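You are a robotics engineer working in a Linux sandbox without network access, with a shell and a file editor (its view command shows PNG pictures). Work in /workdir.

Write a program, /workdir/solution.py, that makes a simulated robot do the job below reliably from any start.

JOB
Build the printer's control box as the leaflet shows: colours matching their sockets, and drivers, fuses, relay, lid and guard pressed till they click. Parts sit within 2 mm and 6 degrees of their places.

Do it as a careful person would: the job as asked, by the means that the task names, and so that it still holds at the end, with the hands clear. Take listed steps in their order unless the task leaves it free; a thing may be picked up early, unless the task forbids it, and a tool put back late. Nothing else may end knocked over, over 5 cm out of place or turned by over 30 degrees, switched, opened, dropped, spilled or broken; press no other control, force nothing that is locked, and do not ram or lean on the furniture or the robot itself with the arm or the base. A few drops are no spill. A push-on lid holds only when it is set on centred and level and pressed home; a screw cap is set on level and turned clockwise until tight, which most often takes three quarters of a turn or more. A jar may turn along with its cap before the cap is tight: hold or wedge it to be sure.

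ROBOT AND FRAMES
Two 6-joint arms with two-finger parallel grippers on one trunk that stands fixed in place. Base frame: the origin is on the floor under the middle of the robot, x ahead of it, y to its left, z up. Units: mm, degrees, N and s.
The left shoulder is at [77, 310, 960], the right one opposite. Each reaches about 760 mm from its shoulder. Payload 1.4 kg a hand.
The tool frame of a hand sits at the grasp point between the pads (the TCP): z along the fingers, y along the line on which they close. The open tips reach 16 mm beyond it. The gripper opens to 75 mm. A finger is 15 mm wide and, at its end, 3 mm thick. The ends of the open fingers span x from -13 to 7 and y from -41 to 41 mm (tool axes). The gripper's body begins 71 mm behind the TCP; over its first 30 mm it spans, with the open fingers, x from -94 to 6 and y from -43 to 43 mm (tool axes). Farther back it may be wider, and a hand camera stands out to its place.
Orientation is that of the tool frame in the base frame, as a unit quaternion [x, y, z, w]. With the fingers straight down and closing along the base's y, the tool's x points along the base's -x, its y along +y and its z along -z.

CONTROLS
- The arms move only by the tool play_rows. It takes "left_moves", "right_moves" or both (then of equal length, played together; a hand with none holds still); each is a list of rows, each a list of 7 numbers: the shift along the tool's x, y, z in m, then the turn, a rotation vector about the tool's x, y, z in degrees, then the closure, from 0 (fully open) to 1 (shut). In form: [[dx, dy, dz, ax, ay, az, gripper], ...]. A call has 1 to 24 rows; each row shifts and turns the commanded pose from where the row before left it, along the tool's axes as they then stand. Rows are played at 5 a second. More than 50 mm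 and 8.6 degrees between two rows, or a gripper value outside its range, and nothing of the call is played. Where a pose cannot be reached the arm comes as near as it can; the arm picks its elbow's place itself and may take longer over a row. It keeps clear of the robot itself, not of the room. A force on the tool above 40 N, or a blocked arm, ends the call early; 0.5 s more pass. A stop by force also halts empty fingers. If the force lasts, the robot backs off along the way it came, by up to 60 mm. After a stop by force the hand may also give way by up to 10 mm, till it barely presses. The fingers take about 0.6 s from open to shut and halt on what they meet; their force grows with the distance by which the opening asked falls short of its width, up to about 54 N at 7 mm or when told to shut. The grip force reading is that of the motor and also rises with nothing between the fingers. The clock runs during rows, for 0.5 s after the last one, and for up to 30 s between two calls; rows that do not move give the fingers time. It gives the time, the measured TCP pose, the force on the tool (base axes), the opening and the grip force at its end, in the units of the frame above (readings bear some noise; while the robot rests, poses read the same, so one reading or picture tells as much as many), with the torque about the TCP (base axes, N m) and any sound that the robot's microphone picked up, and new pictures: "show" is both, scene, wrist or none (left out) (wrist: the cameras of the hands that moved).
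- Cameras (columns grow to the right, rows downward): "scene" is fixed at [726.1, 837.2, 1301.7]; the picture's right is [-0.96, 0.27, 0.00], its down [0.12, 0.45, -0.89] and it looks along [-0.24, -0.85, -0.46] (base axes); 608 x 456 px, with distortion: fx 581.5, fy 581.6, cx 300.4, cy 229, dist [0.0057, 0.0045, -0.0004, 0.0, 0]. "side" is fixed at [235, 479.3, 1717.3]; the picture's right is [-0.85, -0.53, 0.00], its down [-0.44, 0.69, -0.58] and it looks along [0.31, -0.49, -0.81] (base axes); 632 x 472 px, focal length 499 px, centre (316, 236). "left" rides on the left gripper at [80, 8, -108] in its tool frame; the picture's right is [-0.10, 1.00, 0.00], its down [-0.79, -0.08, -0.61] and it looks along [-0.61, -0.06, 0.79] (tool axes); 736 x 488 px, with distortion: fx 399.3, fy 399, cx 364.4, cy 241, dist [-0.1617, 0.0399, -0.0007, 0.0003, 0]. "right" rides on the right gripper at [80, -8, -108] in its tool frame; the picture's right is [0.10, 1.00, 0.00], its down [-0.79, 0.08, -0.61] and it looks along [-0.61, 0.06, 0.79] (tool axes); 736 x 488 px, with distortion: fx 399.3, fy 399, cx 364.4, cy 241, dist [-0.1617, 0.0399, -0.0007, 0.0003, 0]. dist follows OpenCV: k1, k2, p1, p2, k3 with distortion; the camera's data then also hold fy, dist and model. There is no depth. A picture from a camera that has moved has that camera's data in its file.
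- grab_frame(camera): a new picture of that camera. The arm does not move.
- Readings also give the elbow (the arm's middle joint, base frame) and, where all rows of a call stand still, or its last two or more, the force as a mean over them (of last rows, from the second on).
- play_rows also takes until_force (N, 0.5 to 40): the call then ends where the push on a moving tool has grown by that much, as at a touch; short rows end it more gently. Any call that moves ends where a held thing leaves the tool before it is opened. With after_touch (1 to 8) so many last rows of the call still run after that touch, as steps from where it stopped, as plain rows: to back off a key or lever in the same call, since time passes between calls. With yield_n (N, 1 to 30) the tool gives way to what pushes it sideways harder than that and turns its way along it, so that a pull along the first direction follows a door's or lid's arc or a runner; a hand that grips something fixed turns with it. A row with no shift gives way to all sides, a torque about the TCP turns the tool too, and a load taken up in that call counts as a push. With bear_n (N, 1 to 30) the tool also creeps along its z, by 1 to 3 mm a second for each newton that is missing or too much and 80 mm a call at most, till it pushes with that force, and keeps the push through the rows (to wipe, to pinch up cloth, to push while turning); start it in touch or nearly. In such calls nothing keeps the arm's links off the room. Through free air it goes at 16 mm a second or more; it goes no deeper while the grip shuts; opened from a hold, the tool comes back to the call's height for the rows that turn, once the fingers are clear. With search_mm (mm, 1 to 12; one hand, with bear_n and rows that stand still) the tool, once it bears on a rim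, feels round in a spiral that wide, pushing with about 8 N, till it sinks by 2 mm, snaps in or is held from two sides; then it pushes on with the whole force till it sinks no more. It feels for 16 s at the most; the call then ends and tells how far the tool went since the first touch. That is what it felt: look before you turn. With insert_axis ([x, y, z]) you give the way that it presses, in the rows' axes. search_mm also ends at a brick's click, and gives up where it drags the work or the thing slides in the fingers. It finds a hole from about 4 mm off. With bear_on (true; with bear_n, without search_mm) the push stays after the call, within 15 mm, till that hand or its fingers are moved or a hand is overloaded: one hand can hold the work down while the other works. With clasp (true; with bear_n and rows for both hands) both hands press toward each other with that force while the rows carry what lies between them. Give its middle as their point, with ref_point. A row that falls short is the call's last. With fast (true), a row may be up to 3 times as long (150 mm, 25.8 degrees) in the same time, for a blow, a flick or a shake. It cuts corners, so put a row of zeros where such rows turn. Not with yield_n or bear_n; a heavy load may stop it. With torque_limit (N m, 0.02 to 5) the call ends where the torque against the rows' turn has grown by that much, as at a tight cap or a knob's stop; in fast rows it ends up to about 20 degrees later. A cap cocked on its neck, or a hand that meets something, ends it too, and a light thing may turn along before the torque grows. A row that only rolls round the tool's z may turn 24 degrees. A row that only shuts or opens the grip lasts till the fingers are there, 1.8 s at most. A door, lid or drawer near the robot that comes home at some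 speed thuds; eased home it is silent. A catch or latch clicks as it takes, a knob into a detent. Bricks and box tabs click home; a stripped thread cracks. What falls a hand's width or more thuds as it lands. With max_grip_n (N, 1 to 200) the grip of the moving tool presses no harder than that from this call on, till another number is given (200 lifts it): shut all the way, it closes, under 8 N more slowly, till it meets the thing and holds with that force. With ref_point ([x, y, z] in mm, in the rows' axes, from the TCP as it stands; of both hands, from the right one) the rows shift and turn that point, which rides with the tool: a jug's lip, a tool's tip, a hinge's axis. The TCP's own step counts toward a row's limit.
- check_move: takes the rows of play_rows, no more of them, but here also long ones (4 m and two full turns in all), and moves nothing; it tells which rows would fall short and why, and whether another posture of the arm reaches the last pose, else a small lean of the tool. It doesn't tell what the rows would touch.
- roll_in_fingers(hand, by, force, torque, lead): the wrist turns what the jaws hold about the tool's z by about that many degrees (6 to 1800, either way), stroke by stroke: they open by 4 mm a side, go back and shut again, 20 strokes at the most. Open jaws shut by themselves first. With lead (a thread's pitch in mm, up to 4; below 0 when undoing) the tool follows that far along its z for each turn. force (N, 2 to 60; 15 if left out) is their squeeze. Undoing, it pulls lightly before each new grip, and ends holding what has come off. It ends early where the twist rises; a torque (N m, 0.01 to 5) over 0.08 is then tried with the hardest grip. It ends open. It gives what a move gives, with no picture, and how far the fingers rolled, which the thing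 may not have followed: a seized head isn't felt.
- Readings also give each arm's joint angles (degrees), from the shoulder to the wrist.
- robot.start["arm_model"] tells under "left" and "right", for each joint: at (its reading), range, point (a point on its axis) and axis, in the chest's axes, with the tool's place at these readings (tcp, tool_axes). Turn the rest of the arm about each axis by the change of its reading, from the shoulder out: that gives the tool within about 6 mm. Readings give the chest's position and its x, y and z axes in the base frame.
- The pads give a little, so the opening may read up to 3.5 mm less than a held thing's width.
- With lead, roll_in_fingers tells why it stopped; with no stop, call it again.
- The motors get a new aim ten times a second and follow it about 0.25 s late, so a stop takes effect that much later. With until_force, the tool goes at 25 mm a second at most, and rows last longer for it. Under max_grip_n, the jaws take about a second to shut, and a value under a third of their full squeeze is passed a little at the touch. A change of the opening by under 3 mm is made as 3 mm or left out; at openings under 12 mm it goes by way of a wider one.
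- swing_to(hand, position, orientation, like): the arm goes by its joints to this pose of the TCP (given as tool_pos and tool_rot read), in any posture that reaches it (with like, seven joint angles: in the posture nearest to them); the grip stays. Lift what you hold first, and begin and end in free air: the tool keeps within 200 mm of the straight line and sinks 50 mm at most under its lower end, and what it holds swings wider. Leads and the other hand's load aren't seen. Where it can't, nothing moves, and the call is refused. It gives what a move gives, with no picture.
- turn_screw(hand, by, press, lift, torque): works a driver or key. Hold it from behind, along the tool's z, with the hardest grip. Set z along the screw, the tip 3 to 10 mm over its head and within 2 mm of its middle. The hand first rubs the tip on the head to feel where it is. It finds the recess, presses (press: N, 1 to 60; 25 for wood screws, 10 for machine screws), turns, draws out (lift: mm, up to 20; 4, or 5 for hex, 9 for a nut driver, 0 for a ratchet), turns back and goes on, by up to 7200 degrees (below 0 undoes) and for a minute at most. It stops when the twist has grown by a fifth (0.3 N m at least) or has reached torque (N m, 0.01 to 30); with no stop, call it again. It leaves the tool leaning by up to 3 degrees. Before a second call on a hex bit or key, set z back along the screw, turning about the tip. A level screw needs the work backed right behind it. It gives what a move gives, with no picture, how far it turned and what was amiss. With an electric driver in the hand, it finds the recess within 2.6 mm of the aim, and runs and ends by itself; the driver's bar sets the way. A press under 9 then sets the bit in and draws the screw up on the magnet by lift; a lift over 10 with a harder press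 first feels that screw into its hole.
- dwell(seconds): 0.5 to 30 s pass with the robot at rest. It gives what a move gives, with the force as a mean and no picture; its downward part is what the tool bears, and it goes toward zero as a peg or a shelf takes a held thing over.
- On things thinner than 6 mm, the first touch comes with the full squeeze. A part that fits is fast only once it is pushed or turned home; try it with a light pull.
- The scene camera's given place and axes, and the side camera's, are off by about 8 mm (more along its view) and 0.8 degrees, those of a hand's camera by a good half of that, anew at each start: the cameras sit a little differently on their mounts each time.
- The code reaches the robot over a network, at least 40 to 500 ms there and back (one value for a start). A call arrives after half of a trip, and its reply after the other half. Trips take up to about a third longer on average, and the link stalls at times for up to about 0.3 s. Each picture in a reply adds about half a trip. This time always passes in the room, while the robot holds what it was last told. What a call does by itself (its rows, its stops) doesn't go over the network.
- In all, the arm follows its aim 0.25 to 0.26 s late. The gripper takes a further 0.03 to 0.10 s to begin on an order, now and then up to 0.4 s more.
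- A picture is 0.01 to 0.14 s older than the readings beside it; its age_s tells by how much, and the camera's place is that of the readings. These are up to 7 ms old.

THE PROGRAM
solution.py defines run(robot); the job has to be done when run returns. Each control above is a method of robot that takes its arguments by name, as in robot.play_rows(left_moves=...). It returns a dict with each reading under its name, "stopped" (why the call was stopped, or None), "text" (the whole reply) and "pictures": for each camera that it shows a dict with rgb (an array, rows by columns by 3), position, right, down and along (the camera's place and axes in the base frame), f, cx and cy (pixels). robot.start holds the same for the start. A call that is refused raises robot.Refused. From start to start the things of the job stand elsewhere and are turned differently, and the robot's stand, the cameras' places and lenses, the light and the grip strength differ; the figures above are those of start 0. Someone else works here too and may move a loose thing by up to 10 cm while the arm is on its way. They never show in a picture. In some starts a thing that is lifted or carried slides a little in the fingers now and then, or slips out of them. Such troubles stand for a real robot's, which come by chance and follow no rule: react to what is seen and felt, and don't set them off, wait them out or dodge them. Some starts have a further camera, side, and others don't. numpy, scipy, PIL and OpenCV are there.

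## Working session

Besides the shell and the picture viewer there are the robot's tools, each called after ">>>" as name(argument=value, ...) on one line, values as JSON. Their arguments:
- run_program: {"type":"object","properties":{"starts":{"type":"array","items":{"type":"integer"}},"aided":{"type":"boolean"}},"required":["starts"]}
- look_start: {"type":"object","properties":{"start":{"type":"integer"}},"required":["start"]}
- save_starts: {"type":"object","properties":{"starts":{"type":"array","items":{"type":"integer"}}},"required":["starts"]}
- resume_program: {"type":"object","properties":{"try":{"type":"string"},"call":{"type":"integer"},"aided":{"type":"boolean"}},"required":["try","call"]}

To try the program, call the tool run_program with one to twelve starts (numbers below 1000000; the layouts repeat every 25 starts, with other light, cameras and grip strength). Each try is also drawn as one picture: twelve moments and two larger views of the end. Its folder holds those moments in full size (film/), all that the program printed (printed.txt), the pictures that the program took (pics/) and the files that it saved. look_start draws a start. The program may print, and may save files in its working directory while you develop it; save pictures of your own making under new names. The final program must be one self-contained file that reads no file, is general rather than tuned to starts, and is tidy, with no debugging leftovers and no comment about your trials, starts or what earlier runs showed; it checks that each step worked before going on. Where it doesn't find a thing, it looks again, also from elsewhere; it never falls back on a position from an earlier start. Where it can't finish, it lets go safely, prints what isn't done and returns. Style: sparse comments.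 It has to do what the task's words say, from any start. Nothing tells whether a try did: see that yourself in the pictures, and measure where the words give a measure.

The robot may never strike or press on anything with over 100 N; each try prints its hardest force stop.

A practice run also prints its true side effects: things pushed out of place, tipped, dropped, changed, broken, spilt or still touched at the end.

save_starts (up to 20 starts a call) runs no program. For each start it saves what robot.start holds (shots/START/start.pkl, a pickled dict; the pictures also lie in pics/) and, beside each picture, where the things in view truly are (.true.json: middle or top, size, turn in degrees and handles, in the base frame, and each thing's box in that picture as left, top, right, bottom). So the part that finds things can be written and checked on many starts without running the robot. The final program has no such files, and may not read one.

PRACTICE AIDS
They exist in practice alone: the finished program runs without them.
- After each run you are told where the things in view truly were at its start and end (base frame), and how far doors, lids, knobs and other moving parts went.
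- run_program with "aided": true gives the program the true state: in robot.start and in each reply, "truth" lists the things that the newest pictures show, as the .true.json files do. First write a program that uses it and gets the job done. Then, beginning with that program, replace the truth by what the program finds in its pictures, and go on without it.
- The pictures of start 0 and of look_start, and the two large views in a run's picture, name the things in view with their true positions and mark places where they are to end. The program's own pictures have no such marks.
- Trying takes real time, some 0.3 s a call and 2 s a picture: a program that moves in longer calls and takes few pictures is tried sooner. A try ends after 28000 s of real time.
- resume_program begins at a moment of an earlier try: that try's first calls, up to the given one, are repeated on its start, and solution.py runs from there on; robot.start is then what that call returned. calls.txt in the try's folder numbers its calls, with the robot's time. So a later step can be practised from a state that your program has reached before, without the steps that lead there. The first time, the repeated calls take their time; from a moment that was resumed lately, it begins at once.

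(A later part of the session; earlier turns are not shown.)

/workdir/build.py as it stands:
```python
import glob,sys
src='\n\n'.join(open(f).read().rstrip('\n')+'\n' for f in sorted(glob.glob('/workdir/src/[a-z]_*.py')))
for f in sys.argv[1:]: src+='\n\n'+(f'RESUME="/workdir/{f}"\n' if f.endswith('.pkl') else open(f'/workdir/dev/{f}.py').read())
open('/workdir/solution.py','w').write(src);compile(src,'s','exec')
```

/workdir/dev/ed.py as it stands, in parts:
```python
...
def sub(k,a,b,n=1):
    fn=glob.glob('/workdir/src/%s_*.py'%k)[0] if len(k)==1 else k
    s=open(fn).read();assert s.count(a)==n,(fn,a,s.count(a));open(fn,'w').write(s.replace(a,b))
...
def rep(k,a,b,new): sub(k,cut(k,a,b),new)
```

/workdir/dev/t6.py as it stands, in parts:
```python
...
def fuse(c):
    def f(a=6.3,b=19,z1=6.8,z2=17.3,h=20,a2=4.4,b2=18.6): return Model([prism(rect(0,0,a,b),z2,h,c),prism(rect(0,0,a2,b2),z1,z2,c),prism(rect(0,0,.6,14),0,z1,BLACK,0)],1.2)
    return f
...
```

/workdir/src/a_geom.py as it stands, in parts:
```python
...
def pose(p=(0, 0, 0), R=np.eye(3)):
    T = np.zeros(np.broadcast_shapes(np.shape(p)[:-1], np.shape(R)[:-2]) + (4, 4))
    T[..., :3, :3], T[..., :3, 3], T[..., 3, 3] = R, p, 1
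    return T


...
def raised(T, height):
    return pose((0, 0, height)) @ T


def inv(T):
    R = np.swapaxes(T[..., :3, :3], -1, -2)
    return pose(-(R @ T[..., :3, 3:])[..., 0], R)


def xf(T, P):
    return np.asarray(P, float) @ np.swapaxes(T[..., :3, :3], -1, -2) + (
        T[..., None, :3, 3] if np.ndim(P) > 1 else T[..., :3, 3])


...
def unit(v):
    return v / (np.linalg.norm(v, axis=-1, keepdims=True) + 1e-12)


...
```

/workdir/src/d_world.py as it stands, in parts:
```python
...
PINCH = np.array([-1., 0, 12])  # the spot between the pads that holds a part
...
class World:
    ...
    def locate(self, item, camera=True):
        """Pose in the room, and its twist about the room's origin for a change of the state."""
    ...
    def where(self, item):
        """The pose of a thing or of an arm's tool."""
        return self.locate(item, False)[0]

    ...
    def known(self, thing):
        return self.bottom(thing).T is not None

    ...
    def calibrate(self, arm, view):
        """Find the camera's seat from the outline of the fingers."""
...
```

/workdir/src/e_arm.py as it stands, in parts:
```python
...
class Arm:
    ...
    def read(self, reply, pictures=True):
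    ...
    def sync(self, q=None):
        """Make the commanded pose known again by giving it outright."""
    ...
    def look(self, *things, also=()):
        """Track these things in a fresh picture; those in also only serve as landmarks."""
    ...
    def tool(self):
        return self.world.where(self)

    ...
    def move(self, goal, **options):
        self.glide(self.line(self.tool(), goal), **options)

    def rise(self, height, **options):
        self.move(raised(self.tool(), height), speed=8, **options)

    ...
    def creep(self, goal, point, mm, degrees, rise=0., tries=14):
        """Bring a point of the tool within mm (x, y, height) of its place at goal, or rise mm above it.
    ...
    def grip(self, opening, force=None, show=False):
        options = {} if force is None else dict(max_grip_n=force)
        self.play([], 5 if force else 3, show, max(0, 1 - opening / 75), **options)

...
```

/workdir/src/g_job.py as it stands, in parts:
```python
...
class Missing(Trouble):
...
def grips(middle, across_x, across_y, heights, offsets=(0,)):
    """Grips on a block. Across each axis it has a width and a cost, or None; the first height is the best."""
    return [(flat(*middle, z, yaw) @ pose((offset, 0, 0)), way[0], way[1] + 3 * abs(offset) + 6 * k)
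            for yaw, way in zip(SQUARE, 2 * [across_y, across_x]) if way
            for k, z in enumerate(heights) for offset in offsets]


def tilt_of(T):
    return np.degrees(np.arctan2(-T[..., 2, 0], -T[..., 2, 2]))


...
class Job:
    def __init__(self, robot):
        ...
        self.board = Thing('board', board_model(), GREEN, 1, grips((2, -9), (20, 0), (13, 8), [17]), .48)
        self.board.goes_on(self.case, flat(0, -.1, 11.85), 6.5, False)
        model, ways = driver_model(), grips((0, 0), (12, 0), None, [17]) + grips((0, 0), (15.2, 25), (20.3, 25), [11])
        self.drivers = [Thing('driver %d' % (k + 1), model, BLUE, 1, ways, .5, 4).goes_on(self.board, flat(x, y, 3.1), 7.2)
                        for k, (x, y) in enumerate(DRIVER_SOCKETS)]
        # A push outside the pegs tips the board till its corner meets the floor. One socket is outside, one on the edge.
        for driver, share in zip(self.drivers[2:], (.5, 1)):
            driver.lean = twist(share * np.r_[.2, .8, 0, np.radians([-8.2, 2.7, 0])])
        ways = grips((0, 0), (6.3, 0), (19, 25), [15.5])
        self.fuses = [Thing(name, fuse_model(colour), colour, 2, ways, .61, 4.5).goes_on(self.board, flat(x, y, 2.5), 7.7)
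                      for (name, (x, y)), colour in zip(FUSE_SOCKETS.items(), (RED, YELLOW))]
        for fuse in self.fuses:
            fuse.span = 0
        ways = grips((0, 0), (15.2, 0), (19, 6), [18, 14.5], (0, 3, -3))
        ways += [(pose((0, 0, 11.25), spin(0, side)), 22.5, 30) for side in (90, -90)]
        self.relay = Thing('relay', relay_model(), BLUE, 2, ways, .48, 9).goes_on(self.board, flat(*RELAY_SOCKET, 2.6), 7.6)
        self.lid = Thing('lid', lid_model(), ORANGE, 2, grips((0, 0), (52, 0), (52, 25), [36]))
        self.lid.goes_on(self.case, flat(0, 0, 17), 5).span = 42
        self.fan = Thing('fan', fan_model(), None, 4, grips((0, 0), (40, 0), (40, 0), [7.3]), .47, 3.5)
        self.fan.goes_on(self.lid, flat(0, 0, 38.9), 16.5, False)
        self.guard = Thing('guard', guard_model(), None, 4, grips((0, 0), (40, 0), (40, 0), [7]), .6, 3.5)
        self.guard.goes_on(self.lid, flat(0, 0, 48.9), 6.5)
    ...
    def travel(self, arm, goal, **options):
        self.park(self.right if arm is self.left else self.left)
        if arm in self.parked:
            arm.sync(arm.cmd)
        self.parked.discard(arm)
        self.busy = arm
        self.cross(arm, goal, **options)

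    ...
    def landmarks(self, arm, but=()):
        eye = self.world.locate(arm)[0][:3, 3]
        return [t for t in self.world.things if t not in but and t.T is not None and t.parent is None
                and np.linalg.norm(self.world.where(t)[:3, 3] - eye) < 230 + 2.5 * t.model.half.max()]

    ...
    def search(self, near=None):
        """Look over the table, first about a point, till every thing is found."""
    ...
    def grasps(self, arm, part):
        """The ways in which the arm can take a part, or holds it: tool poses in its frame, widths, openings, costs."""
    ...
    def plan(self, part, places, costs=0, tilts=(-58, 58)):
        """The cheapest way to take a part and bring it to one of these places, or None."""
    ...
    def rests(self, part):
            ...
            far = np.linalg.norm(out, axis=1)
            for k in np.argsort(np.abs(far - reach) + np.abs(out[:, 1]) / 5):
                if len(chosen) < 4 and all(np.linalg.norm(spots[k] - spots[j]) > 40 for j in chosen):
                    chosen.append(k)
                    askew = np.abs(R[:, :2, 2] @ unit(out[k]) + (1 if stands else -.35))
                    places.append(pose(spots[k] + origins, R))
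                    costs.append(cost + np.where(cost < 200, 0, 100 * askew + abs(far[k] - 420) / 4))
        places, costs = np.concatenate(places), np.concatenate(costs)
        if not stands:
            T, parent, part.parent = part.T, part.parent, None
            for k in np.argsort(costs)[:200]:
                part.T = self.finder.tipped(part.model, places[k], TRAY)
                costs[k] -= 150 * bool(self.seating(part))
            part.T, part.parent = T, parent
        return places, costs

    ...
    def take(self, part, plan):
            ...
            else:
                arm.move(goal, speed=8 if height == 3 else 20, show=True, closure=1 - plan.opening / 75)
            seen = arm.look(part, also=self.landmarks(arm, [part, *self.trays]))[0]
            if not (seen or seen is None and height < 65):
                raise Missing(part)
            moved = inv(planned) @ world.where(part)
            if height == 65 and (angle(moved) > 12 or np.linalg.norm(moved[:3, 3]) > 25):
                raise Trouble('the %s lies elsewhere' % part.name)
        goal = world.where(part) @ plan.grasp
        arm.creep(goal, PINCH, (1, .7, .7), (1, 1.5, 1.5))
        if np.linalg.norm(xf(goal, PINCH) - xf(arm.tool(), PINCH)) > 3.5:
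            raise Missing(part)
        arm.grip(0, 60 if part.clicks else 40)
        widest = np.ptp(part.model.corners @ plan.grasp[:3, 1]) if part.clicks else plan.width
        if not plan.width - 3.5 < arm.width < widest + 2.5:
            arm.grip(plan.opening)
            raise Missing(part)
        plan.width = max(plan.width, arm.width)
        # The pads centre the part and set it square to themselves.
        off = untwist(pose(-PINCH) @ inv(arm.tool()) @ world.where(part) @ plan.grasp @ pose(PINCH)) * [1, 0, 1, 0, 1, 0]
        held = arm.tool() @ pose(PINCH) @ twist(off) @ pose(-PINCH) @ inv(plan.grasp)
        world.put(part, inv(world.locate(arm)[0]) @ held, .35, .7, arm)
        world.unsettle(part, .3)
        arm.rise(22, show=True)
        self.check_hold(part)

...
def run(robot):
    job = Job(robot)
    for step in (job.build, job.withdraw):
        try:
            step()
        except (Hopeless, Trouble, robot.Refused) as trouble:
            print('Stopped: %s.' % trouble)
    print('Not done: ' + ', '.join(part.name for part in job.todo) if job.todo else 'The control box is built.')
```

View /workdir/v/a.png

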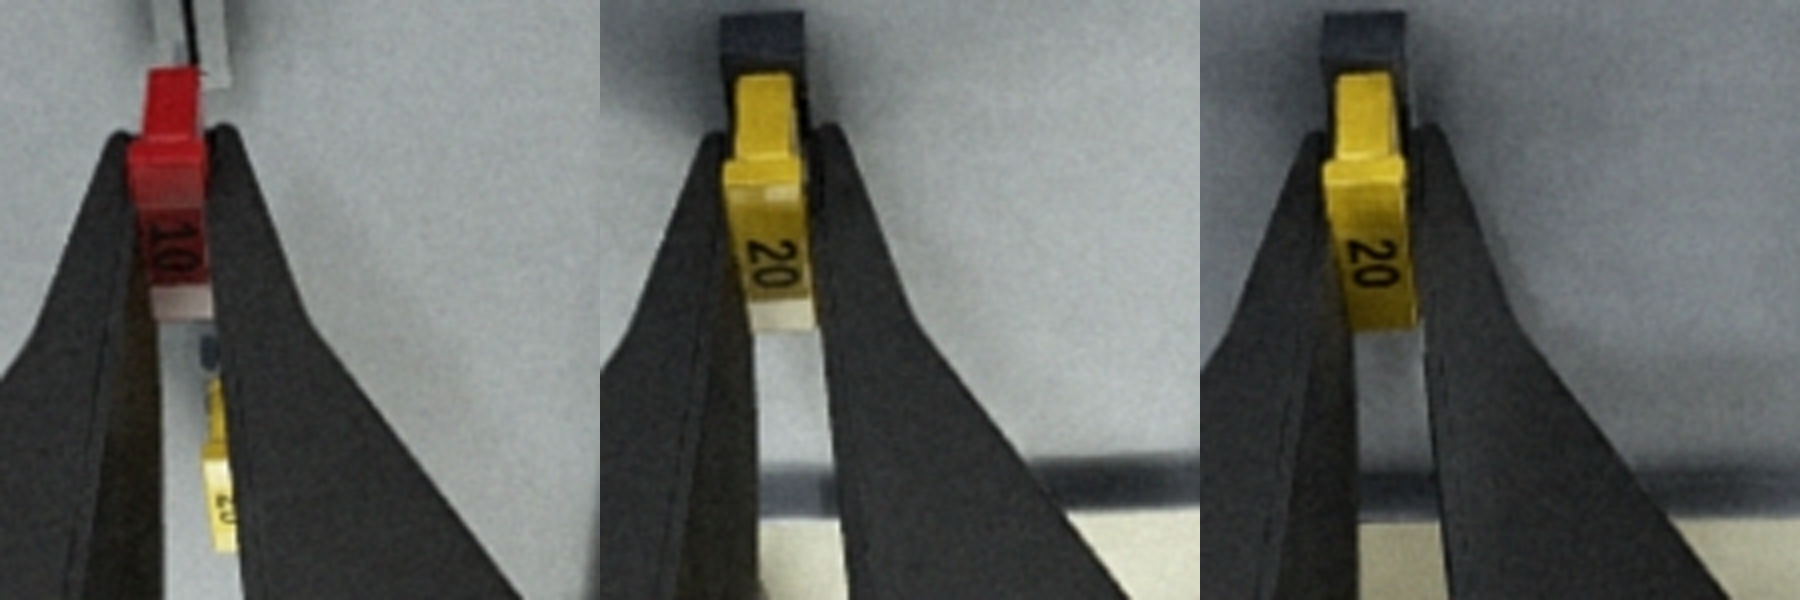

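```bash
cd /workdir && cat src/d_world.py
```

```text
# ---------------------------------------------------------------- where everything is

TABLE, TRAY = 750., 754.
PINCH = np.array([-1., 0, 12])  # the spot between the pads that holds a part


class Thing:
    """T is the pose in the parent's frame: the room (None), an arm's camera or another thing.

    It looks the same after 1 / turns of a turn. A grip is a frame, whose y the fingers close along, a width and a cost.
    They may be raised by lift for room. least is the score that a fit needs when the thing is searched for.
    """

    def __init__(self, name, model, colour=None, turns=1, grips=(), least=.53, lift=2):
        self.name, self.model, self.colour, self.turns = name, model, colour, turns
        self.grips, self.least, self.lift = grips, least, lift
        self.T = self.parent = self.slot = self.base = self.seat = self.depth = self.clicks = self.plan = None
        self.lean, self.span = np.eye(4), 4

    def goes_on(self, base, seat, depth, clicks=True):
        """Its place on another thing, and how far above that it first touches."""
        self.base, self.seat, self.depth, self.clicks = base, seat, depth, clicks
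        return self


class World:
    """A Kalman filter over the things' poses and each arm's errors.

    An arm's errors are four terms a joint (offset, gain, curve and a local wander), the play of the
    first joint and the camera's seat on its mount.
    """
    WANDER = np.array([.15, .1, .1, .12, .12, .12])
    ERRORS = np.r_[np.full(6, 2.5), np.full(6, 1.5), np.full(6, .6), WANDER, .1, 4, 4, 8, np.full(3, .006)]

    def __init__(self, arms, things):
        self.arms, self.things, size = arms, things, 0
        for item in (*arms, *things):
            count = len(self.ERRORS) if item in arms else 6
            item.slot, size = np.arange(size, size + count), size + count
        self.x, self.P = np.zeros(size), np.zeros((size, size))
        for arm in arms:
            arm.world, arm.seen_at = self, arm.q
            self.P[arm.slot, arm.slot] = self.ERRORS ** 2
            self.x[arm.slot[24]] = .2

    @staticmethod
    def terms(arm, q):
        u = np.radians(q - [15, 55, 70, 50, 90, 0])
        one = np.ones_like(u)
        return np.concatenate([t[..., None] * np.eye(6) for t in (one, u, u * u, one)]
                              + [(one * np.eye(6)[0] * -arm.lash)[..., None]], -1)

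    def error(self, arm, q):
        """True joint angles less their readings."""
        return self.terms(arm, q) @ self.x[arm.slot[:25]]

    def locate(self, item, camera=True):
        """Pose in the room, and its twist about the room's origin for a change of the state."""
        G = np.zeros((6, len(self.x)))
        if item is None:
            return np.eye(4), G
        if item in self.arms:
            q = item.q + self.error(item, item.q)
            T = item.kin.tool(q)
            G[:, item.slot[:25]] = adjoint(T) @ item.kin.jacobian(q) @ self.terms(item, item.q)
            if camera:
                T = T @ item.mount @ twist(self.x[item.slot[25:]])
                G[:, item.slot[25:]] = adjoint(T)
            return T, G
        base, G = self.locate(item.parent)
        G[:, item.slot] += adjoint(base @ pose(item.T[:3, 3]))
        return base @ item.T, G

    def where(self, item):
        """The pose of a thing or of an arm's tool."""
        return self.locate(item, False)[0]

    def relative(self, arm, item):
        """Pose in the arm's camera, its twist for a change of the state, and that twist's covariance."""
        (C, Gc), (T, G) = self.locate(arm), self.locate(item, False)
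        J = adjoint(inv(T)) @ (G - Gc)
        return inv(C) @ T, J, J @ self.P @ J.T + spread(.01, .005)

    def bottom(self, thing):
        """The lowest thing of its stack."""
        while thing.parent in self.things:
            thing = thing.parent
        return thing

    def known(self, thing):
        return self.bottom(thing).T is not None

    def stack(self, thing):
        return [t for t in self.things if self.bottom(t) is self.bottom(thing)]

    def put(self, thing, T, mm=(15, 15, .3), degrees=(.3, .3, 10), parent=None):
        thing.T, thing.parent = T, parent
        self.P[thing.slot], self.P[:, thing.slot] = 0, 0
        self.loosen(thing, mm, degrees, np.eye(3))

    def loosen(self, thing, mm, degrees, axes=None, about=None):
        """Let a thing have moved along and round these axes of its parent (the room's if left out)."""
        if axes is None:
            axes = self.locate(thing.parent)[0][:3, :3].T
        A = adjoint(pose(np.zeros(3) if about is None else about - thing.T[:3, 3], axes))
        self.P[np.ix_(thing.slot, thing.slot)] += A @ spread(np.array(mm), np.array(degrees)) @ A.T

    def attach(self, thing, parent):
        (T, G), (base, Gb) = self.locate(thing), self.locate(parent)
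        thing.T, thing.parent = inv(base) @ T, parent
        A = np.eye(len(self.x))
        A[thing.slot] = adjoint(inv(base @ pose(thing.T[:3, 3]))) @ (G - Gb)
        self.P = A @ self.P @ A.T

    def age(self, arm):
        """The wander is forgotten as the joints move on."""
        keep = np.exp(-np.abs(arm.q - arm.seen_at) / [1.5, 8, 8, 8, 8, 8] - .02)
        i, arm.seen_at = arm.slot[18:24], arm.q
        self.x[i] *= keep
        self.P[i] *= keep[:, None]
        self.P[:, i] *= keep
        self.P[i, i] += self.WANDER ** 2 * (1 - keep ** 2)
        self.P[arm.slot[:6], arm.slot[:6]] += .05 ** 2 * (1 - keep)

    def strain(self, arm, force):
        """Under a load the joints give by more than they read."""
        i = arm.slot[18:24]
        self.P[i, i] += (force * np.array([.01, .02, .02, .03, .03, .02])) ** 2

    def learn(self, arm, item, fit):
        T, J, S = self.relative(arm, item)
        sight = np.r_[T[:3, 3] @ T[:3, :3], 0, 0, 0]
        size = 60 if item is arm else item.model.half.max()
        floor = spread(.03, 8 / size) + np.outer(sight, sight) * (.12 / size) ** 2 + S * .04 ** 2
        if item is not arm and item.colour == SLATE:
            floor += spread(np.array([1, 1, 4]), np.array([1, 1, .3]))
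        damp = np.linalg.inv(np.eye(6) + fit.H @ floor)
        H, prior = damp @ fit.H, np.linalg.inv(S)
        after = np.linalg.inv(H + prior)
        gain = self.P @ J.T @ prior
        step = gain @ after @ damp @ (fit.H + prior) @ untwist(inv(T) @ fit.T)
        self.P -= gain @ (S - after) @ gain.T
        self.advance(step)

    def level(self, thing, z):
        """Learn the height of a thing."""
        i = thing.slot[2]
        gain = self.P[:, i] / (self.P[i, i] + .4 ** 2)
        self.P -= np.outer(gain, self.P[i])
        self.advance(gain * (z - thing.T[2, 3]))

    def advance(self, step):
        self.P = (self.P + self.P.T) / 2
        for a in self.arms:
            self.x[a.slot] += step[a.slot]
        for thing in self.things:
            if thing.T is not None:
                d = step[thing.slot]
                thing.T = pose(thing.T[:3, 3] + d[:3], rot(d[3:]) @ thing.T[:3, :3])

    def screens(self, arm, but=()):
        """What may hide a thing, in the camera's frame."""
        back = inv(self.locate(arm)[0])
        return ([(a.shape(), back @ self.where(a)) for a in self.arms]
                + [(t.model, back @ self.where(t)) for t in self.things
                   if t not in but and self.known(t) and t.colour != SLATE])

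    def match(self, view, model, T, S, others, slack=5):
        """The best fit of a model about T, searched as widely as the covariance S asks."""
        prior = np.linalg.inv(S)
        e = model.edges(view, T, others)
        if len(e['i']) < 15:
            return None
        P = e['P'][::max(1, len(e['P']) // 60)]
        flow = (view.pixel(xf(T @ np.array([twist(v) for v in 1e-4 * np.eye(6)]), P)) - view.pixel(xf(T, P))) * 1e4
        mean = flow.mean(1)
        shift = np.sqrt(np.linalg.eigvalsh(mean.T @ S @ mean)[-1])
        flow = (flow - mean[:, None]).reshape(6, -1)
        root = np.linalg.cholesky(S)
        power, modes = np.linalg.eigh(root.T @ (flow @ flow.T / len(P)) @ root)
        warp, modes = np.sqrt(np.maximum(power, 1e-9)), root @ modes
        fit = Fit(view, model, T, T, prior, others)
        if max(shift, warp[-1]) < 1.5 and fit.score > .5:
            return fit
        span = int(min(3 * shift, 90)) + slack
        for blur in range(1 + span // 25, 6):
            counts = (1.2 * warp / blur + .3).astype(int)
            if np.prod(2 * counts + 1) <= 36 or blur == 5:
                break
        grid = np.array(list(itertools.product(*(np.arange(-n, n + 1) * 2 * blur / w for n, w in zip(counts, warp)))))
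        grid = grid[np.argsort((grid ** 2).sum(1))[:36]]
        tries = sorted((sweep(view, model, T @ twist(modes @ g), span, others, blur) for g in grid), key=lambda t: -t[0])
        reaches = (4 * blur, 2.5 * blur, 4, 2.5, 1.5)[2 * (blur == 1):]
        fits = [fit] + [Fit(view, model, guess, T, prior, others, reaches) for _, guess in tries[:3]]
        return max(fits, key=lambda f: f.score * min(1, f.seen / max(g.seen for g in fits) / .8)
                   - .002 * f.surprise if f.seen else -9)

    def unsettle(self, thing, much):
        """Allow for a slide in the fingers or a push; with much over 1, for a tilt as well."""
        thing = self.bottom(thing)
        if thing.parent in self.arms:
            tool = inv(self.locate(thing.parent)[0]) @ self.where(thing.parent)
            self.loosen(thing, np.array([2, .3, 2]) * much, np.array([.8, 3, .8]) * much, tool[:3, :3], xf(tool, PINCH))
        else:
            level = much if much > 1 else 0
            self.loosen(thing, (2 * much, 2 * much, level), (level, level, 2 * much))

    def track(self, arm, view, thing, widen=True):
        """Fit a thing where it is expected. True if it is there, False if not, None if it is out of sight."""
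        stack, model = self.stack(thing), copy.copy(thing.model)
        model.mates = [(t.model, inv(self.where(thing)) @ self.where(t)) for t in stack if t is not thing]
        others, before, found = self.screens(arm, stack), self.P, []
        least = (.48 if thing.colour in (None, SLATE) else .4) + .07 * (not widen)
        view = view.even if thing.colour == SLATE else view
        for much in (0, 1, 3) if widen else (0,):
            self.P = before.copy()
            self.unsettle(thing, much)
            T, _, S = self.relative(arm, thing)
            fit = self.match(view, model, T, S, others)
            if fit is None or fit.seen < min(1.6 * model.half.max(), 60):
                break
            off_colour = fit.score < .6 and agreement(view, model, fit.T, others, {thing.colour} - {SLATE}) < .45
            score = fit.score - .005 * max(0, fit.surprise - 20) - .18 * off_colour
            leap = .3 * much + .5 * bool(much and thing.parent in self.arms)
            found.append((score - leap / np.sqrt(min(fit.seen, 150)), score - .02 * much, fit, self.P))
            if found[-1][0] > .56 or much and found[0][0] > max(found[-1][0], least + .03):
                break
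        self.P = before
        if not found:
            return None
        _, score, fit, P = max(found, key=lambda f: f[0])
        if score < least:
            return False
        self.P = P
        self.learn(arm, thing, fit)
        return True

    def calibrate(self, arm, view):
        """Find the camera's seat from the outline of the fingers."""
        T, _, S = self.relative(arm, arm)
        fit = self.match(view, finger_outline(arm.width), T, S, ())
        if fit is None or fit.score < .5:
            return False
        self.learn(arm, arm, fit)
        return True


class Terrain:
    """A height map of the known things; beyond the trays low clutter is assumed."""
    CORNER, SHAPE = np.array([0, -900]), (1800, 900)

    def __init__(self, world, trays, without=(), clutter=30):
        self.height = np.full(self.SHAPE, TABLE + clutter, np.float32)
        things = [(t, world.where(t)) for t in world.things if world.known(t)]
        clear = np.vstack([xf(T, t.model.corners * 1.1) for t, T in things if t in trays] + [np.empty((0, 3))])
        if len(clear):
            self.paint(np.vstack([clear, clear * [0, 1, 1]]), TABLE)
        for t, T in things:
            if t.parent is None and t not in trays:
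                self.paint(disc(*xf(T, t.model.centre)[:2], np.linalg.norm(t.model.half[:2]) + 45), TABLE)
        solids = [xf(T, s[0]) for t, T in things if t not in without and world.bottom(t).parent is None
                  for s in t.model.solids]
        for P in sorted(solids, key=lambda P: P[:, 2].max()):
            self.paint(P, P[:, 2].max())
        self.height = cv2.dilate(self.height, np.ones((3, 3), np.uint8))

    def paint(self, P, z):
        cv2.fillConvexPoly(self.height, cv2.convexHull(np.int32(np.rint(P[:, :2] - self.CORNER))), float(z))

    def under(self, P):
        i = np.clip(np.rint(np.nan_to_num(P[..., :2]) - self.CORNER), 0, np.array(self.SHAPE[::-1]) - 1).astype(int)
        return self.height[i[..., 1], i[..., 0]]

    def room(self, T, points):
        """The least height of these points over the map, for each pose."""
        P = xf(T, points)
        return (P[..., 2] - self.under(P)).min(-1)
```

```bash
cd /workdir && cat src/f_find.py; cat dev/ed.py
```

```text
# ---------------------------------------------------------------- finding things

def resting_turns(model):
    """Rotations at which a thing lies still: on its feet and, if it is small, on any broad face of its hull."""
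    if model.half.max() > 15:
        return [np.eye(3)]
    planes = np.unique(ConvexHull(model.corners).equations.round(3), axis=0)
    heights = planes[:, :3] @ model.centre + planes[:, 3]
    feet = model.centre - planes[:, :3] * heights[:, None]
    steady = (feet @ planes[:, :3].T + planes[:, 3] < .02).all(1)
    return [Rotation.align_vectors(-UP, n)[0].as_matrix() for n in planes[steady, :3]]


def apart(thing, A, B):
    """The angle between two poses of a thing, given its symmetry."""
    return min(angle(inv(A) @ B @ flat(0, 0, 0, k * 360 / thing.turns)) for k in range(thing.turns))


class Finder:
    AREA = np.stack(np.mgrid[200:720, -720:680], -1).astype(np.float32)

    def __init__(self, world, trays):
        self.world, self.trays, self.lenience = world, trays, 0

    def floor(self, point, trays=None):
        """The height of the table or tray under a point."""
        on = any((np.abs(xf(inv(self.world.where(t)), point)[:2]) < t.model.half[:2]).all()
                 for t in trays or self.trays if t.T is not None)
        return TRAY if on else TABLE

    def ground(self, thing, point):
        """The height at which a thing lies about a point, and how uneven it is there; it may have fallen on others."""
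        if thing.plan is None:
            return self.floor(point), 0
        radius = np.linalg.norm(thing.model.half[:2])
        around = point[:2] + np.vstack([disc(0, 0, share * radius, 16) for share in (.3, .7, 1.1)])
        heights = Terrain(self.world, self.trays, self.world.stack(thing), 0).under(around)
        return np.median(heights[:32]), np.ptp(heights) * (np.ptp(heights) > 2)

    @staticmethod
    def lay(model, point, R, floor):
        """The pose of a model that rests at this turn with its middle over the point."""
        low = ((model.corners - model.centre) @ R[2]).min()
        return pose(np.r_[point[:2], floor - low] - R @ model.centre, R)

    def tipped(self, model, T, floor):
        """The pose in which a model comes to rest from T: on its nearest face."""
        normal = max((R[2] for R in resting_turns(model)), key=lambda n: n @ T[2, :3])
        R = Rotation.align_vectors(UP, T[:3, :3] @ normal)[0].as_matrix() @ T[:3, :3]
        return self.lay(model, xf(T, model.centre), R, floor)

    def settle(self, thing, T, ground, mm=3, degrees=3):
        """Expect a thing to rest near T."""
        (floor, uneven), size = ground, thing.model.half.max()
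        unsure = (3 if any(t.T is None for t in self.trays) else .4) + min(uneven / 2, 8)
        level = (2 if size < 15 else .3) + min(20 * uneven / size, 15)
        self.world.put(thing, self.tipped(thing.model, T, floor), (mm, mm, unsure), (level, level, degrees))

    def unhidden(self, arm, view, thing=None):
        """Which pixels show neither a hand nor a known thing; with a thing given, nor a known one of its colour."""
        mask, screens = np.ones_like(view.valid, np.uint8), self.world.screens(arm)
        up = self.world.locate(arm)[0][2, :3]
        solids = [(xf(T, P), colour, k < 2) for k, (model, T) in enumerate(screens) for P, colour, _ in model.solids]
        for P, colour, hand in sorted(solids, key=lambda s: (s[2], (s[0] @ up).max())):
            if P[:, 2].min() > 10:
                shows = thing is not None and not hand and colour != (thing.colour or thing.model.solids[0][1])
                cv2.fillConvexPoly(mask, cv2.convexHull(np.int32(view.pixel(P))), int(shows))
        return cv2.erode(mask * view.valid, np.ones((9, 9), np.uint8))

    def from_above(self, arm, view, mask, z, step=1):
        """The picture laid out on a level plane: its points, their colours and which of them the mask shows."""
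        points = np.insert(self.AREA[::step, ::step], 2, z, 2)
        P = xf(inv(self.world.locate(arm)[0]), points)
        uv = np.float32(view.pixel(P))
        shown = cv2.remap(mask, uv[..., 0], uv[..., 1], cv2.INTER_NEAREST) > 0
        return points, view.colours(uv), shown & (P[..., 2] > 20)

    def find_tray(self, arm, view, tray):
        """Look for a rectangle of the tray's size that is less yellow than the table."""
        points, colours, shown = self.from_above(arm, view.even, self.unhidden(arm, view), TABLE + 6, 2)
        tint = cv2.GaussianBlur(colours[..., 2], (0, 0), 1.5)
        slope = np.stack(np.gradient(tint))
        size = np.linalg.norm(slope, axis=0)
        slope *= shown * size / (size ** 2 + 4) * (size < 25)
        for other in self.trays:
            if other.T is not None:
                slope *= (np.abs(xf(inv(self.world.where(other)), points)[..., :2]) > other.model.half[:2] + 15).any(-1)
        best = 0, None
        for yaw in np.arange(0, 180, 2.5):
            box = np.zeros((220, 220), np.float32)
            cv2.fillConvexPoly(box, np.int32(rect(0, 0, 165, 100) @ spin(2, yaw)[1::-1, :2].T + 110.5), 1)
            score = sum(cv2.filter2D(s, -1, k, borderType=cv2.BORDER_CONSTANT) for s, k in zip(slope, np.gradient(box)))
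            if score.max() / 530 > best[0]:
                best = score.max() / 530, flat(*points.reshape(-1, 3)[score.argmax(), :2], TABLE, yaw)
        if best[0] > .45:
            self.world.put(tray, best[1], (8, 8, .3), (.2, .2, 2))
            if self.world.track(arm, view, tray, False):
                for thing in self.world.things:
                    if thing.T is not None and thing not in self.trays and self.floor(thing.T[:3, 3], [tray]) > TABLE:
                        self.world.level(thing, self.lay(thing.model, thing.T[:3, 3], thing.T[:3, :3], TRAY)[2, 3])
                return True
            tray.T = None
        return False

    def spots(self, arm, view, thing):
        """Points on the table at which the picture may show the thing, the likeliest first."""
        top = max(self.world.stack(thing), key=lambda t: (t.colour == ORANGE, t.colour == GREEN, t is thing))
        fallen = thing.plan is not None and self.lenience > 0
        mask = self.unhidden(arm, view, top if fallen else None)
        points = (self.blobs if top.colour else self.patterns)(arm, view, mask, top)
        if fallen:
            eye, terrain = self.world.locate(arm)[0][:3, 3], Terrain(self.world, self.trays, (), 0)
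            lifts = np.arange(60., -1, -2)
            paths = [p + np.outer(lifts, eye - p) / (eye - p)[2] for p in points]
            points = [P[np.argmax((TRAY + lifts <= terrain.under(P)) | (lifts == 0))] for P in paths]
        front = min((self.world.where(t)[0, 3] - 150 for t in self.trays if t.T is not None), default=200)
        return [p for p in points if front < p[0] < 700 and abs(p[1]) < 680]

    def blobs(self, arm, view, mask, thing):
        mask, half = mask * (likeness(view.soft, thing.colour) > .5), thing.model.half
        mask = cv2.morphologyEx(mask, cv2.MORPH_CLOSE, np.ones((5, 5), np.uint8))
        stats, centres = (a[1:] for a in cv2.connectedComponentsWithStats(mask)[2:])
        C, rays = self.world.locate(arm)[0], view.ray(centres)
        ranges = (C[2, 3] - TRAY - half[2]) / np.maximum(-rays @ C[2, :3], .05)
        points = xf(C, rays * ranges[:, None])
        share = stats[:, 4] * (ranges / view.f) ** 2 * rays[:, 2] ** 3 / (4 * np.sort(half)[1:].prod())
        ok = (share > .12) & (share < 1.7)
        return points[ok][np.argsort(np.abs(np.log(share[ok] / .7)))]

    def patterns(self, arm, view, mask, thing):
        model = thing.model
        points, colours, shown = self.from_above(arm, view, mask, TRAY - 1 + 2 * model.half[2])
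        light, score = np.sqrt(np.maximum(colours.mean(2), 0)), -1
        rays = unit(np.insert(np.stack(np.mgrid[-24:25, -24:25], -1).reshape(-1, 2), 2, -2000, 1))
        for yaw in range(0, 90, 15):
            pattern = model.hits(flat(0, 0, -2000 - 2 * model.half[2], yaw), rays, ())[3].mean(1).reshape(49, 49)
            pattern = cv2.GaussianBlur(np.sqrt(pattern, dtype=np.float32), (0, 0), 1)
            score = np.maximum(score, cv2.matchTemplate(light, pattern, cv2.TM_CCOEFF_NORMED))
        score = np.pad(score, 24) * shown
        peaks = (score == cv2.dilate(score, np.ones((41, 41), np.uint8))) & (score > .58)
        return points[peaks][np.argsort(-score[peaks])][:3] - UP * model.half[2]

    def identify(self, arm, view, thing, point):
        """Put a thing, with all that sits on it, at the resting pose that best explains the picture about a point.

        Returns by how much that pose leads other turns of it, or None if none fits.
        """
        world, stack = self.world, self.world.stack(thing)
        C, others, ground = world.locate(arm)[0], world.screens(arm, stack), self.ground(thing, point)
        thing.T = np.eye(4)
        model = thing.model if len(stack) == 1 else Model(
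            [(xf(world.where(t), P), colour, weight) for t in stack for P, colour, weight in t.model.solids], 2)
        radius = view.f * np.linalg.norm(model.half) / np.linalg.norm(point - C[:3, 3])
        blur, step = 1 + int(radius / 50), 15 if radius < 40 else 10 if model.half[0] < 30 else 5
        turns = []
        for R, yaw in itertools.product(resting_turns(thing.model), np.arange(0, 360, step)):
            if all(apart(thing, pose(R=spin(2, yaw) @ R), pose(R=S)) > 2 for S in turns if thing.turns > 1):
                turns.append(spin(2, yaw) @ R)
        tries = [sweep(view, model, inv(C) @ self.lay(model, point, R, ground[0]), int(radius / 2) + 8, others, blur)
                 for R in turns]
        fits = []

        def weigh(guess, reaches=None):
            self.settle(thing, C @ guess, ground, 15, 10)
            T, _, S = world.relative(arm, thing)
            fit = (Fit(view, model, guess, T, np.linalg.inv(S), others, reaches) if reaches
                   else world.match(view, model, T, S, others))
            if fit and fit.seen:
                fit.colours, fit.start = agreement(view, model, fit.T, others), thing.T
                fit.merit = (fit.score - .3) * fit.seen + 60 * fit.colours - .5 * fit.surprise
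                fits.append(fit)
                fits.sort(key=lambda f: -f.merit)

        for _, guess in sorted(tries, key=lambda t: -t[0])[:12]:
            weigh(guess, (5 * blur, 3 * blur, 4, 2.5, 1.5))
        if radius > 60 and fits and .3 < fits[0].score < .6 and fits[0].colours > .5:
            for fit in fits[:6]:
                weigh(fit.T)
        if fits and thing.turns == 1:
            weigh(fits[0].T @ flat(0, 0, 0, 180), (2.5, 1.5))
        thing.T = None
        best = self.best = fits[0] if fits else None
        least = thing.least - self.lenience if len(stack) == 1 else .41
        if best is None or best.score < least or best.colours < .5 or best.seen < 2.5 * model.half.max():
            return None
        self.settle(thing, best.start, ground, 15, 10)
        world.learn(arm, thing, best)
        return best.merit - max((f.merit for f in fits if apart(thing, f.T, best.T) > 30), default=0)
import glob
def sub(k,a,b,n=1):
    fn=glob.glob('/workdir/src/%s_*.py'%k)[0] if len(k)==1 else k
    s=open(fn).read();assert s.count(a)==n,(fn,a,s.count(a));open(fn,'w').write(s.replace(a,b))
def cut(k,a,b):
    fn=glob.glob('/workdir/src/%s_*.py'%k)[0];s=open(fn).read();i=s.index(a);j=s.index(b,i) if b else len(s);return s[i:j]
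def rep(k,a,b,new): sub(k,cut(k,a,b),new)
```

```bash
cd /workdir && python - <<'E'
exec(open('/workdir/dev/ed.py').read())
sub('d',"""        self.lean, self.span = np.eye(4), 4
""","""        self.lean, self.span, self.spare = np.eye(4), 4, 2.5
""")
sub('g',"""        ways = grips((0, 0), (6.3, 0), (19, 25), [15.5])""","""        ways = grips((0, 0), (6.3, 0), (19, 25), [16.5])""")
sub('g',"""            fuse.span = 0
""","""            fuse.span, fuse.spare = 0, -.3
""")
rep('g',"""        goal = world.where(part) @ plan.grasp
        arm.creep(goal, PINCH, (1, .7, .7), (1, 1.5, 1.5))""","""        plan.width = max(plan.width, arm.width)""","""        widest = part.spare + (np.ptp(part.model.corners @ plan.grasp[:3, 1]) if part.clicks else plan.width)
        # Too wide a grip has caught a holder or a rim as well: the part is nearer to the camera than it seemed.
        for nearer in (0, 3, 6):
            goal = pose(nearer * unit((world.locate(arm)[0] - world.where(part))[:3, 3])) @ world.where(part) @ plan.grasp
            arm.creep(goal, PINCH, (1, .7, .7), (1, 1.5, 1.5))
            if np.linalg.norm(xf(goal, PINCH) - xf(arm.tool(), PINCH)) > 3.5:
                raise Missing(part)
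            arm.grip(0, 60 if part.clicks else 40)
            if plan.width - 3.5 < arm.width < widest:
                break
            empty = arm.width < widest
            arm.grip(plan.opening)
            if empty or nearer == 6:
                raise Missing(part)
""")
sub('g',"""inv(arm.tool()) @ world.where(part) @ plan.grasp @ pose(PINCH)) * [1, 0, 1, 0, 1, 0]""","""inv(arm.tool()) @ goal @ pose(PINCH)) * [1, 0, 1, 0, 1, 0]""")
sub('g',"""        if not stands:
            T, parent""","""        if not stands and self.world.known(part.base):
            T, parent""")
sub('g',"""        except (Hopeless, Trouble, robot.Refused) as trouble:""","""        except Exception as trouble:""")
E
cat > dev/hold.py <<'E'
def build(self):
    for arm in self.arms:
        for _ in range(2): self.world.calibrate(arm, arm.view)
        arm.sync()
    self.search()
    world=self.world
    for part in self.fuses:
        arm=self.left
        g,wd,op,c=self.grasps(arm,part);k=c.argmin();grasp=g[k];opening=op[k]
        for height in (65, 24, 3):
            goal = raised(world.where(part) @ grasp, height) @ pose((0, 0, -.4 * height * (height > 3)))
            if height == 65: self.travel(arm, goal, show=True, closure=0)
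            else: arm.move(goal, speed=8 if height == 3 else 20, show=True, closure=1 - opening / 75)
            arm.look(part, also=self.landmarks(arm, [part, *self.trays]))
        P=world.where(part);out=[]
        for dz in (0,-1.5,-2.5,-3.2,-3.9,-4.6,-5.3,-6,-7):
            goal=raised(P@grasp,dz);arm.creep(goal,PINCH,(1,.7,.3),(2,2,2),tries=8)
            z=(xf(arm.tool(),PINCH)-xf(P@grasp,PINCH))[2]
            arm.grip(0,60);out.append((round(z,1),arm.width));arm.grip(opening)
        print(part.name,'tilt %.0f'%tilt_of(arm.tool()),'z %.1f'%P[2,3],*['%.1f:%.1f'%o for o in out])
        arm.rise(40)
Job.build=build
E
python build.py show hooks hold
```

```text
(no output)
```

>>> run_program(starts=[0,18])

```text
start 0: the program ran to its end; ended at 186 s after 39 calls; force stops 0; side effects: none; picture: runs/038_start0/film.png
truly, at the start (base frame, mm): controller case middle [602.0, -50.0, 761.0], turned -179.0 degrees; main board middle [539.0, 133.0, 765.0], turned -90.0 degrees; case fan middle [564.0, -421.0, 759.0], turned -38.0 degrees; stepper driver middle [505.0, 274.0, 765.0], turned -90.0 degrees; stepper driver middle [505.0, 232.0, 765.0], turned -90.0 degrees; stepper driver middle [570.0, 273.0, 765.0], turned -90.0 degrees; stepper driver middle [570.0, 231.0, 765.0], turned -90.0 degrees; blade fuse middle [505.0, 321.0, 764.0], turned -90.0 degrees; blade fuse middle [570.0, 321.0, 764.0], turned -90.0 degrees; relay middle [524.0, -511.0, 758.0], turned -102.0 degrees; case lid middle [529.0, -210.0, 781.0], turned -91.0 degrees; fan guard middle [560.0, -313.0, 758.0], turned -135.0 degrees; lid tray middle [524.0, -288.0, 754.0], turned -91.0 degrees; board tray middle [535.0, 211.0, 755.0], turned -90.0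 degrees
truly, at the end (base frame, mm): controller case middle [602.0, -50.0, 761.0], turned -179.0 degrees; main board middle [539.0, 133.0, 765.0], turned -90.0 degrees; case fan middle [564.0, -421.0, 759.0], turned -38.0 degrees; stepper driver middle [505.0, 274.0, 765.0], turned -90.0 degrees; stepper driver middle [505.0, 232.0, 765.0], turned -90.0 degrees; stepper driver middle [570.0, 273.0, 765.0], turned -90.0 degrees; stepper driver middle [570.0, 231.0, 765.0], turned -90.0 degrees; blade fuse middle [505.0, 321.0, 764.0], turned -90.0 degrees; blade fuse middle [570.0, 321.0, 764.0], turned -90.0 degrees; relay middle [524.0, -511.0, 758.0], turned -102.0 degrees; case lid middle [529.0, -210.0, 781.0], turned -91.0 degrees; fan guard middle [560.0, -313.0, 758.0], turned -135.0 degrees; lid tray middle [524.0, -288.0, 754.0], turned -91.0 degrees; board tray middle [535.0, 211.0, 755.0], turned -90.0 degrees; red lead middle [533.0, -570.0, 752.0]; green lead middle [533.0, -638.0, 752.0]
truly, parts that move: brass insert slides from 0 (shut) to 3 (open) mm: 0 at the start, 0 to 0 on the way, 0 at the end
Stopped: <lambda>() missing 1 required positional argument: 'near'.
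Not done: board, driver 1, driver 2, driver 3, driver 4, red fuse, yellow fuse, relay, lid, fan, guard
t 185.8

start 18: the program ran to its end; ended at 193 s after 38 calls; force stops 0; side effects: none; picture: runs/038_start18/film.png
truly, at the start (base frame, mm): controller case middle [600.0, -7.0, 761.0], turned -13.0 degrees; main board middle [532.0, 196.0, 765.0], turned -87.0 degrees; case fan middle [501.0, -399.0, 759.0], turned 105.0 degrees; stepper driver middle [490.0, 334.0, 765.0], turned -87.0 degrees; stepper driver middle [492.0, 292.0, 765.0], turned -87.0 degrees; stepper driver middle [555.0, 337.0, 765.0], turned -87.0 degrees; stepper driver middle [557.0, 295.0, 765.0], turned -87.0 degrees; blade fuse middle [488.0, 382.0, 764.0], turned -87.0 degrees; blade fuse middle [553.0, 385.0, 764.0], turned -87.0 degrees; relay middle [594.0, -464.0, 758.0], turned 117.0 degrees; case lid middle [527.0, -170.0, 781.0], turned 171.0 degrees; fan guard middle [543.0, -321.0, 758.0], turned 72.0 degrees; red lead middle [533.0, -520.0, 752.0]; green lead middle [533.0, -588.0, 752.0]; board tray middle [523.0, 274.0, 755.0], turned -87.0 degrees; lid tray middle [524.0, -262.0, 754.0], turned -90.0 degrees
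truly, at the end (base frame, mm): controller case middle [600.0, -7.0, 761.0], turned -13.0 degrees; main board middle [532.0, 196.0, 765.0], turned -87.0 degrees; case fan middle [501.0, -399.0, 759.0], turned 105.0 degrees; stepper driver middle [490.0, 334.0, 765.0], turned -87.0 degrees; stepper driver middle [492.0, 292.0, 765.0], turned -87.0 degrees; stepper driver middle [555.0, 337.0, 765.0], turned -87.0 degrees; stepper driver middle [557.0, 295.0, 765.0], turned -87.0 degrees; blade fuse middle [488.0, 382.0, 764.0], turned -87.0 degrees; blade fuse middle [553.0, 385.0, 764.0], turned -87.0 degrees; relay middle [594.0, -464.0, 758.0], turned 117.0 degrees; case lid middle [527.0, -170.0, 781.0], turned 171.0 degrees; fan guard middle [543.0, -321.0, 758.0], turned 72.0 degrees; board tray middle [523.0, 274.0, 755.0], turned -87.0 degrees; lid tray middle [524.0, -262.0, 754.0], turned -90.0 degrees; red lead middle [533.0, -520.0, 752.0]; green lead middle [533.0, -588.0, 752.0]
truly, parts that move: brass insert slides from 0 (shut) to 3 (open) mm: 0 at the start, 0 to 0 on the way, 0 at the end
Stopped: <lambda>() missing 1 required positional argument: 'near'.
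Not done: board, driver 1, driver 2, driver 3, driver 4, red fuse, yellow fuse, relay, lid, fan, guard
t 192.9
```

```bash
cd /workdir && sed -i 's/self.search()/self.search(None)/' dev/hold.py && python build.py show hooks hold
```

```text
(no output)
```

>>> run_program(starts=[0,18])

```text
start 0: the program ran to its end; ended at 389 s after 168 calls; force stops 0; side effects: none; picture: runs/039_start0/film.png
truly, at the start (base frame, mm): controller case middle [602.0, -50.0, 761.0], turned -179.0 degrees; main board middle [539.0, 133.0, 765.0], turned -90.0 degrees; case fan middle [564.0, -421.0, 759.0], turned -38.0 degrees; stepper driver middle [505.0, 274.0, 765.0], turned -90.0 degrees; stepper driver middle [505.0, 232.0, 765.0], turned -90.0 degrees; stepper driver middle [570.0, 273.0, 765.0], turned -90.0 degrees; stepper driver middle [570.0, 231.0, 765.0], turned -90.0 degrees; blade fuse middle [505.0, 321.0, 764.0], turned -90.0 degrees; blade fuse middle [570.0, 321.0, 764.0], turned -90.0 degrees; relay middle [524.0, -511.0, 758.0], turned -102.0 degrees; case lid middle [529.0, -210.0, 781.0], turned -91.0 degrees; fan guard middle [560.0, -313.0, 758.0], turned -135.0 degrees; lid tray middle [524.0, -288.0, 754.0], turned -91.0 degrees; board tray middle [535.0, 211.0, 755.0], turned -90.0 degrees
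truly, at the end (base frame, mm): controller case middle [602.0, -50.0, 761.0], turned -179.0 degrees; main board middle [539.0, 133.0, 765.0], turned -90.0 degrees; case fan middle [564.0, -421.0, 759.0], turned -38.0 degrees; stepper driver middle [505.0, 274.0, 765.0], turned -90.0 degrees; stepper driver middle [505.0, 232.0, 765.0], turned -91.0 degrees; stepper driver middle [570.0, 273.0, 765.0], turned -90.0 degrees; stepper driver middle [570.0, 231.0, 765.0], turned -90.0 degrees; blade fuse middle [506.0, 322.0, 764.0], turned -90.0 degrees; blade fuse middle [571.0, 321.0, 764.0], turned -90.0 degrees; relay middle [524.0, -511.0, 758.0], turned -102.0 degrees; case lid middle [529.0, -210.0, 781.0], turned -91.0 degrees; fan guard middle [560.0, -313.0, 758.0], turned -135.0 degrees; lid tray middle [524.0, -288.0, 754.0], turned -91.0 degrees; board tray middle [535.0, 212.0, 755.0], turned -90.0 degrees; red lead middle [533.0, -570.0, 752.0]; green lead middle [533.0, -638.0, 752.0]
truly, parts that move: brass insert slides from 0 (shut) to 3 (open) mm: 0 at the start, 0 to 0 on the way, 0 at the end
red fuse tilt 7 z 754.3 0.2:5.5 -1.4:5.5 -2.2:5.5 -3.5:5.5 -4.2:5.5 -4.6:5.5 -5.0:5.5 -5.8:6.6 -6.7:6.6
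yellow fuse tilt 9 z 755.0 -0.1:5.5 -2.7:5.5 -2.7:5.5 -3.0:5.5 -1.9:5.5 -4.6:5.5 -5.0:5.5 -6.0:6.6 -8.2:6.6
Not done: board, driver 1, driver 2, driver 3, driver 4, red fuse, yellow fuse, relay, lid, fan, guard
t 388.8

start 18: the program ran to its end; ended at 387 s after 155 calls; force stops 0; side effects: none; picture: runs/039_start18/film.png
truly, at the start (base frame, mm): controller case middle [600.0, -7.0, 761.0], turned -13.0 degrees; main board middle [532.0, 196.0, 765.0], turned -87.0 degrees; case fan middle [501.0, -399.0, 759.0], turned 105.0 degrees; stepper driver middle [490.0, 334.0, 765.0], turned -87.0 degrees; stepper driver middle [492.0, 292.0, 765.0], turned -87.0 degrees; stepper driver middle [555.0, 337.0, 765.0], turned -87.0 degrees; stepper driver middle [557.0, 295.0, 765.0], turned -87.0 degrees; blade fuse middle [488.0, 382.0, 764.0], turned -87.0 degrees; blade fuse middle [553.0, 385.0, 764.0], turned -87.0 degrees; relay middle [594.0, -464.0, 758.0], turned 117.0 degrees; case lid middle [527.0, -170.0, 781.0], turned 171.0 degrees; fan guard middle [543.0, -321.0, 758.0], turned 72.0 degrees; red lead middle [533.0, -520.0, 752.0]; green lead middle [533.0, -588.0, 752.0]; board tray middle [523.0, 274.0, 755.0], turned -87.0 degrees; lid tray middle [524.0, -262.0, 754.0], turned -90.0 degrees
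truly, at the end (base frame, mm): controller case middle [600.0, -7.0, 761.0], turned -13.0 degrees; main board middle [532.0, 195.0, 765.0], turned -87.0 degrees; case fan middle [501.0, -399.0, 759.0], turned 105.0 degrees; stepper driver middle [490.0, 333.0, 765.0], turned -87.0 degrees; stepper driver middle [492.0, 291.0, 765.0], turned -87.0 degrees; stepper driver middle [555.0, 337.0, 765.0], turned -87.0 degrees; stepper driver middle [557.0, 295.0, 765.0], turned -87.0 degrees; blade fuse middle [488.0, 381.0, 764.0], turned -87.0 degrees; blade fuse middle [553.0, 384.0, 764.0], turned -87.0 degrees; relay middle [594.0, -464.0, 758.0], turned 117.0 degrees; case lid middle [527.0, -170.0, 781.0], turned 171.0 degrees; fan guard middle [543.0, -321.0, 758.0], turned 72.0 degrees; lid tray middle [524.0, -262.0, 754.0], turned -90.0 degrees; red lead middle [533.0, -520.0, 752.0]; board tray middle [523.0, 273.0, 755.0], turned -87.0 degrees; green lead middle [533.0, -588.0, 752.0]
truly, parts that move: brass insert slides from 0 (shut) to 3 (open) mm: 0 at the start, 0 to 0 on the way, 0 at the end
red fuse tilt 7 z 754.9 -0.3:5.5 -1.7:5.5 -2.7:5.3 -3.3:5.3 -3.9:5.5 -4.6:5.3 -5.3:5.5 -6.2:6.4 -6.9:6.4
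yellow fuse tilt 12 z 754.8 0.2:5.3 -1.4:5.3 -5.3:5.3 -3.3:5.3 -3.8:5.5 -3.7:5.3 -6.4:6.4 -5.8:6.4 -8.5:6.6
Not done: board, driver 1, driver 2, driver 3, driver 4, red fuse, yellow fuse, relay, lid, fan, guard
t 386.5
```

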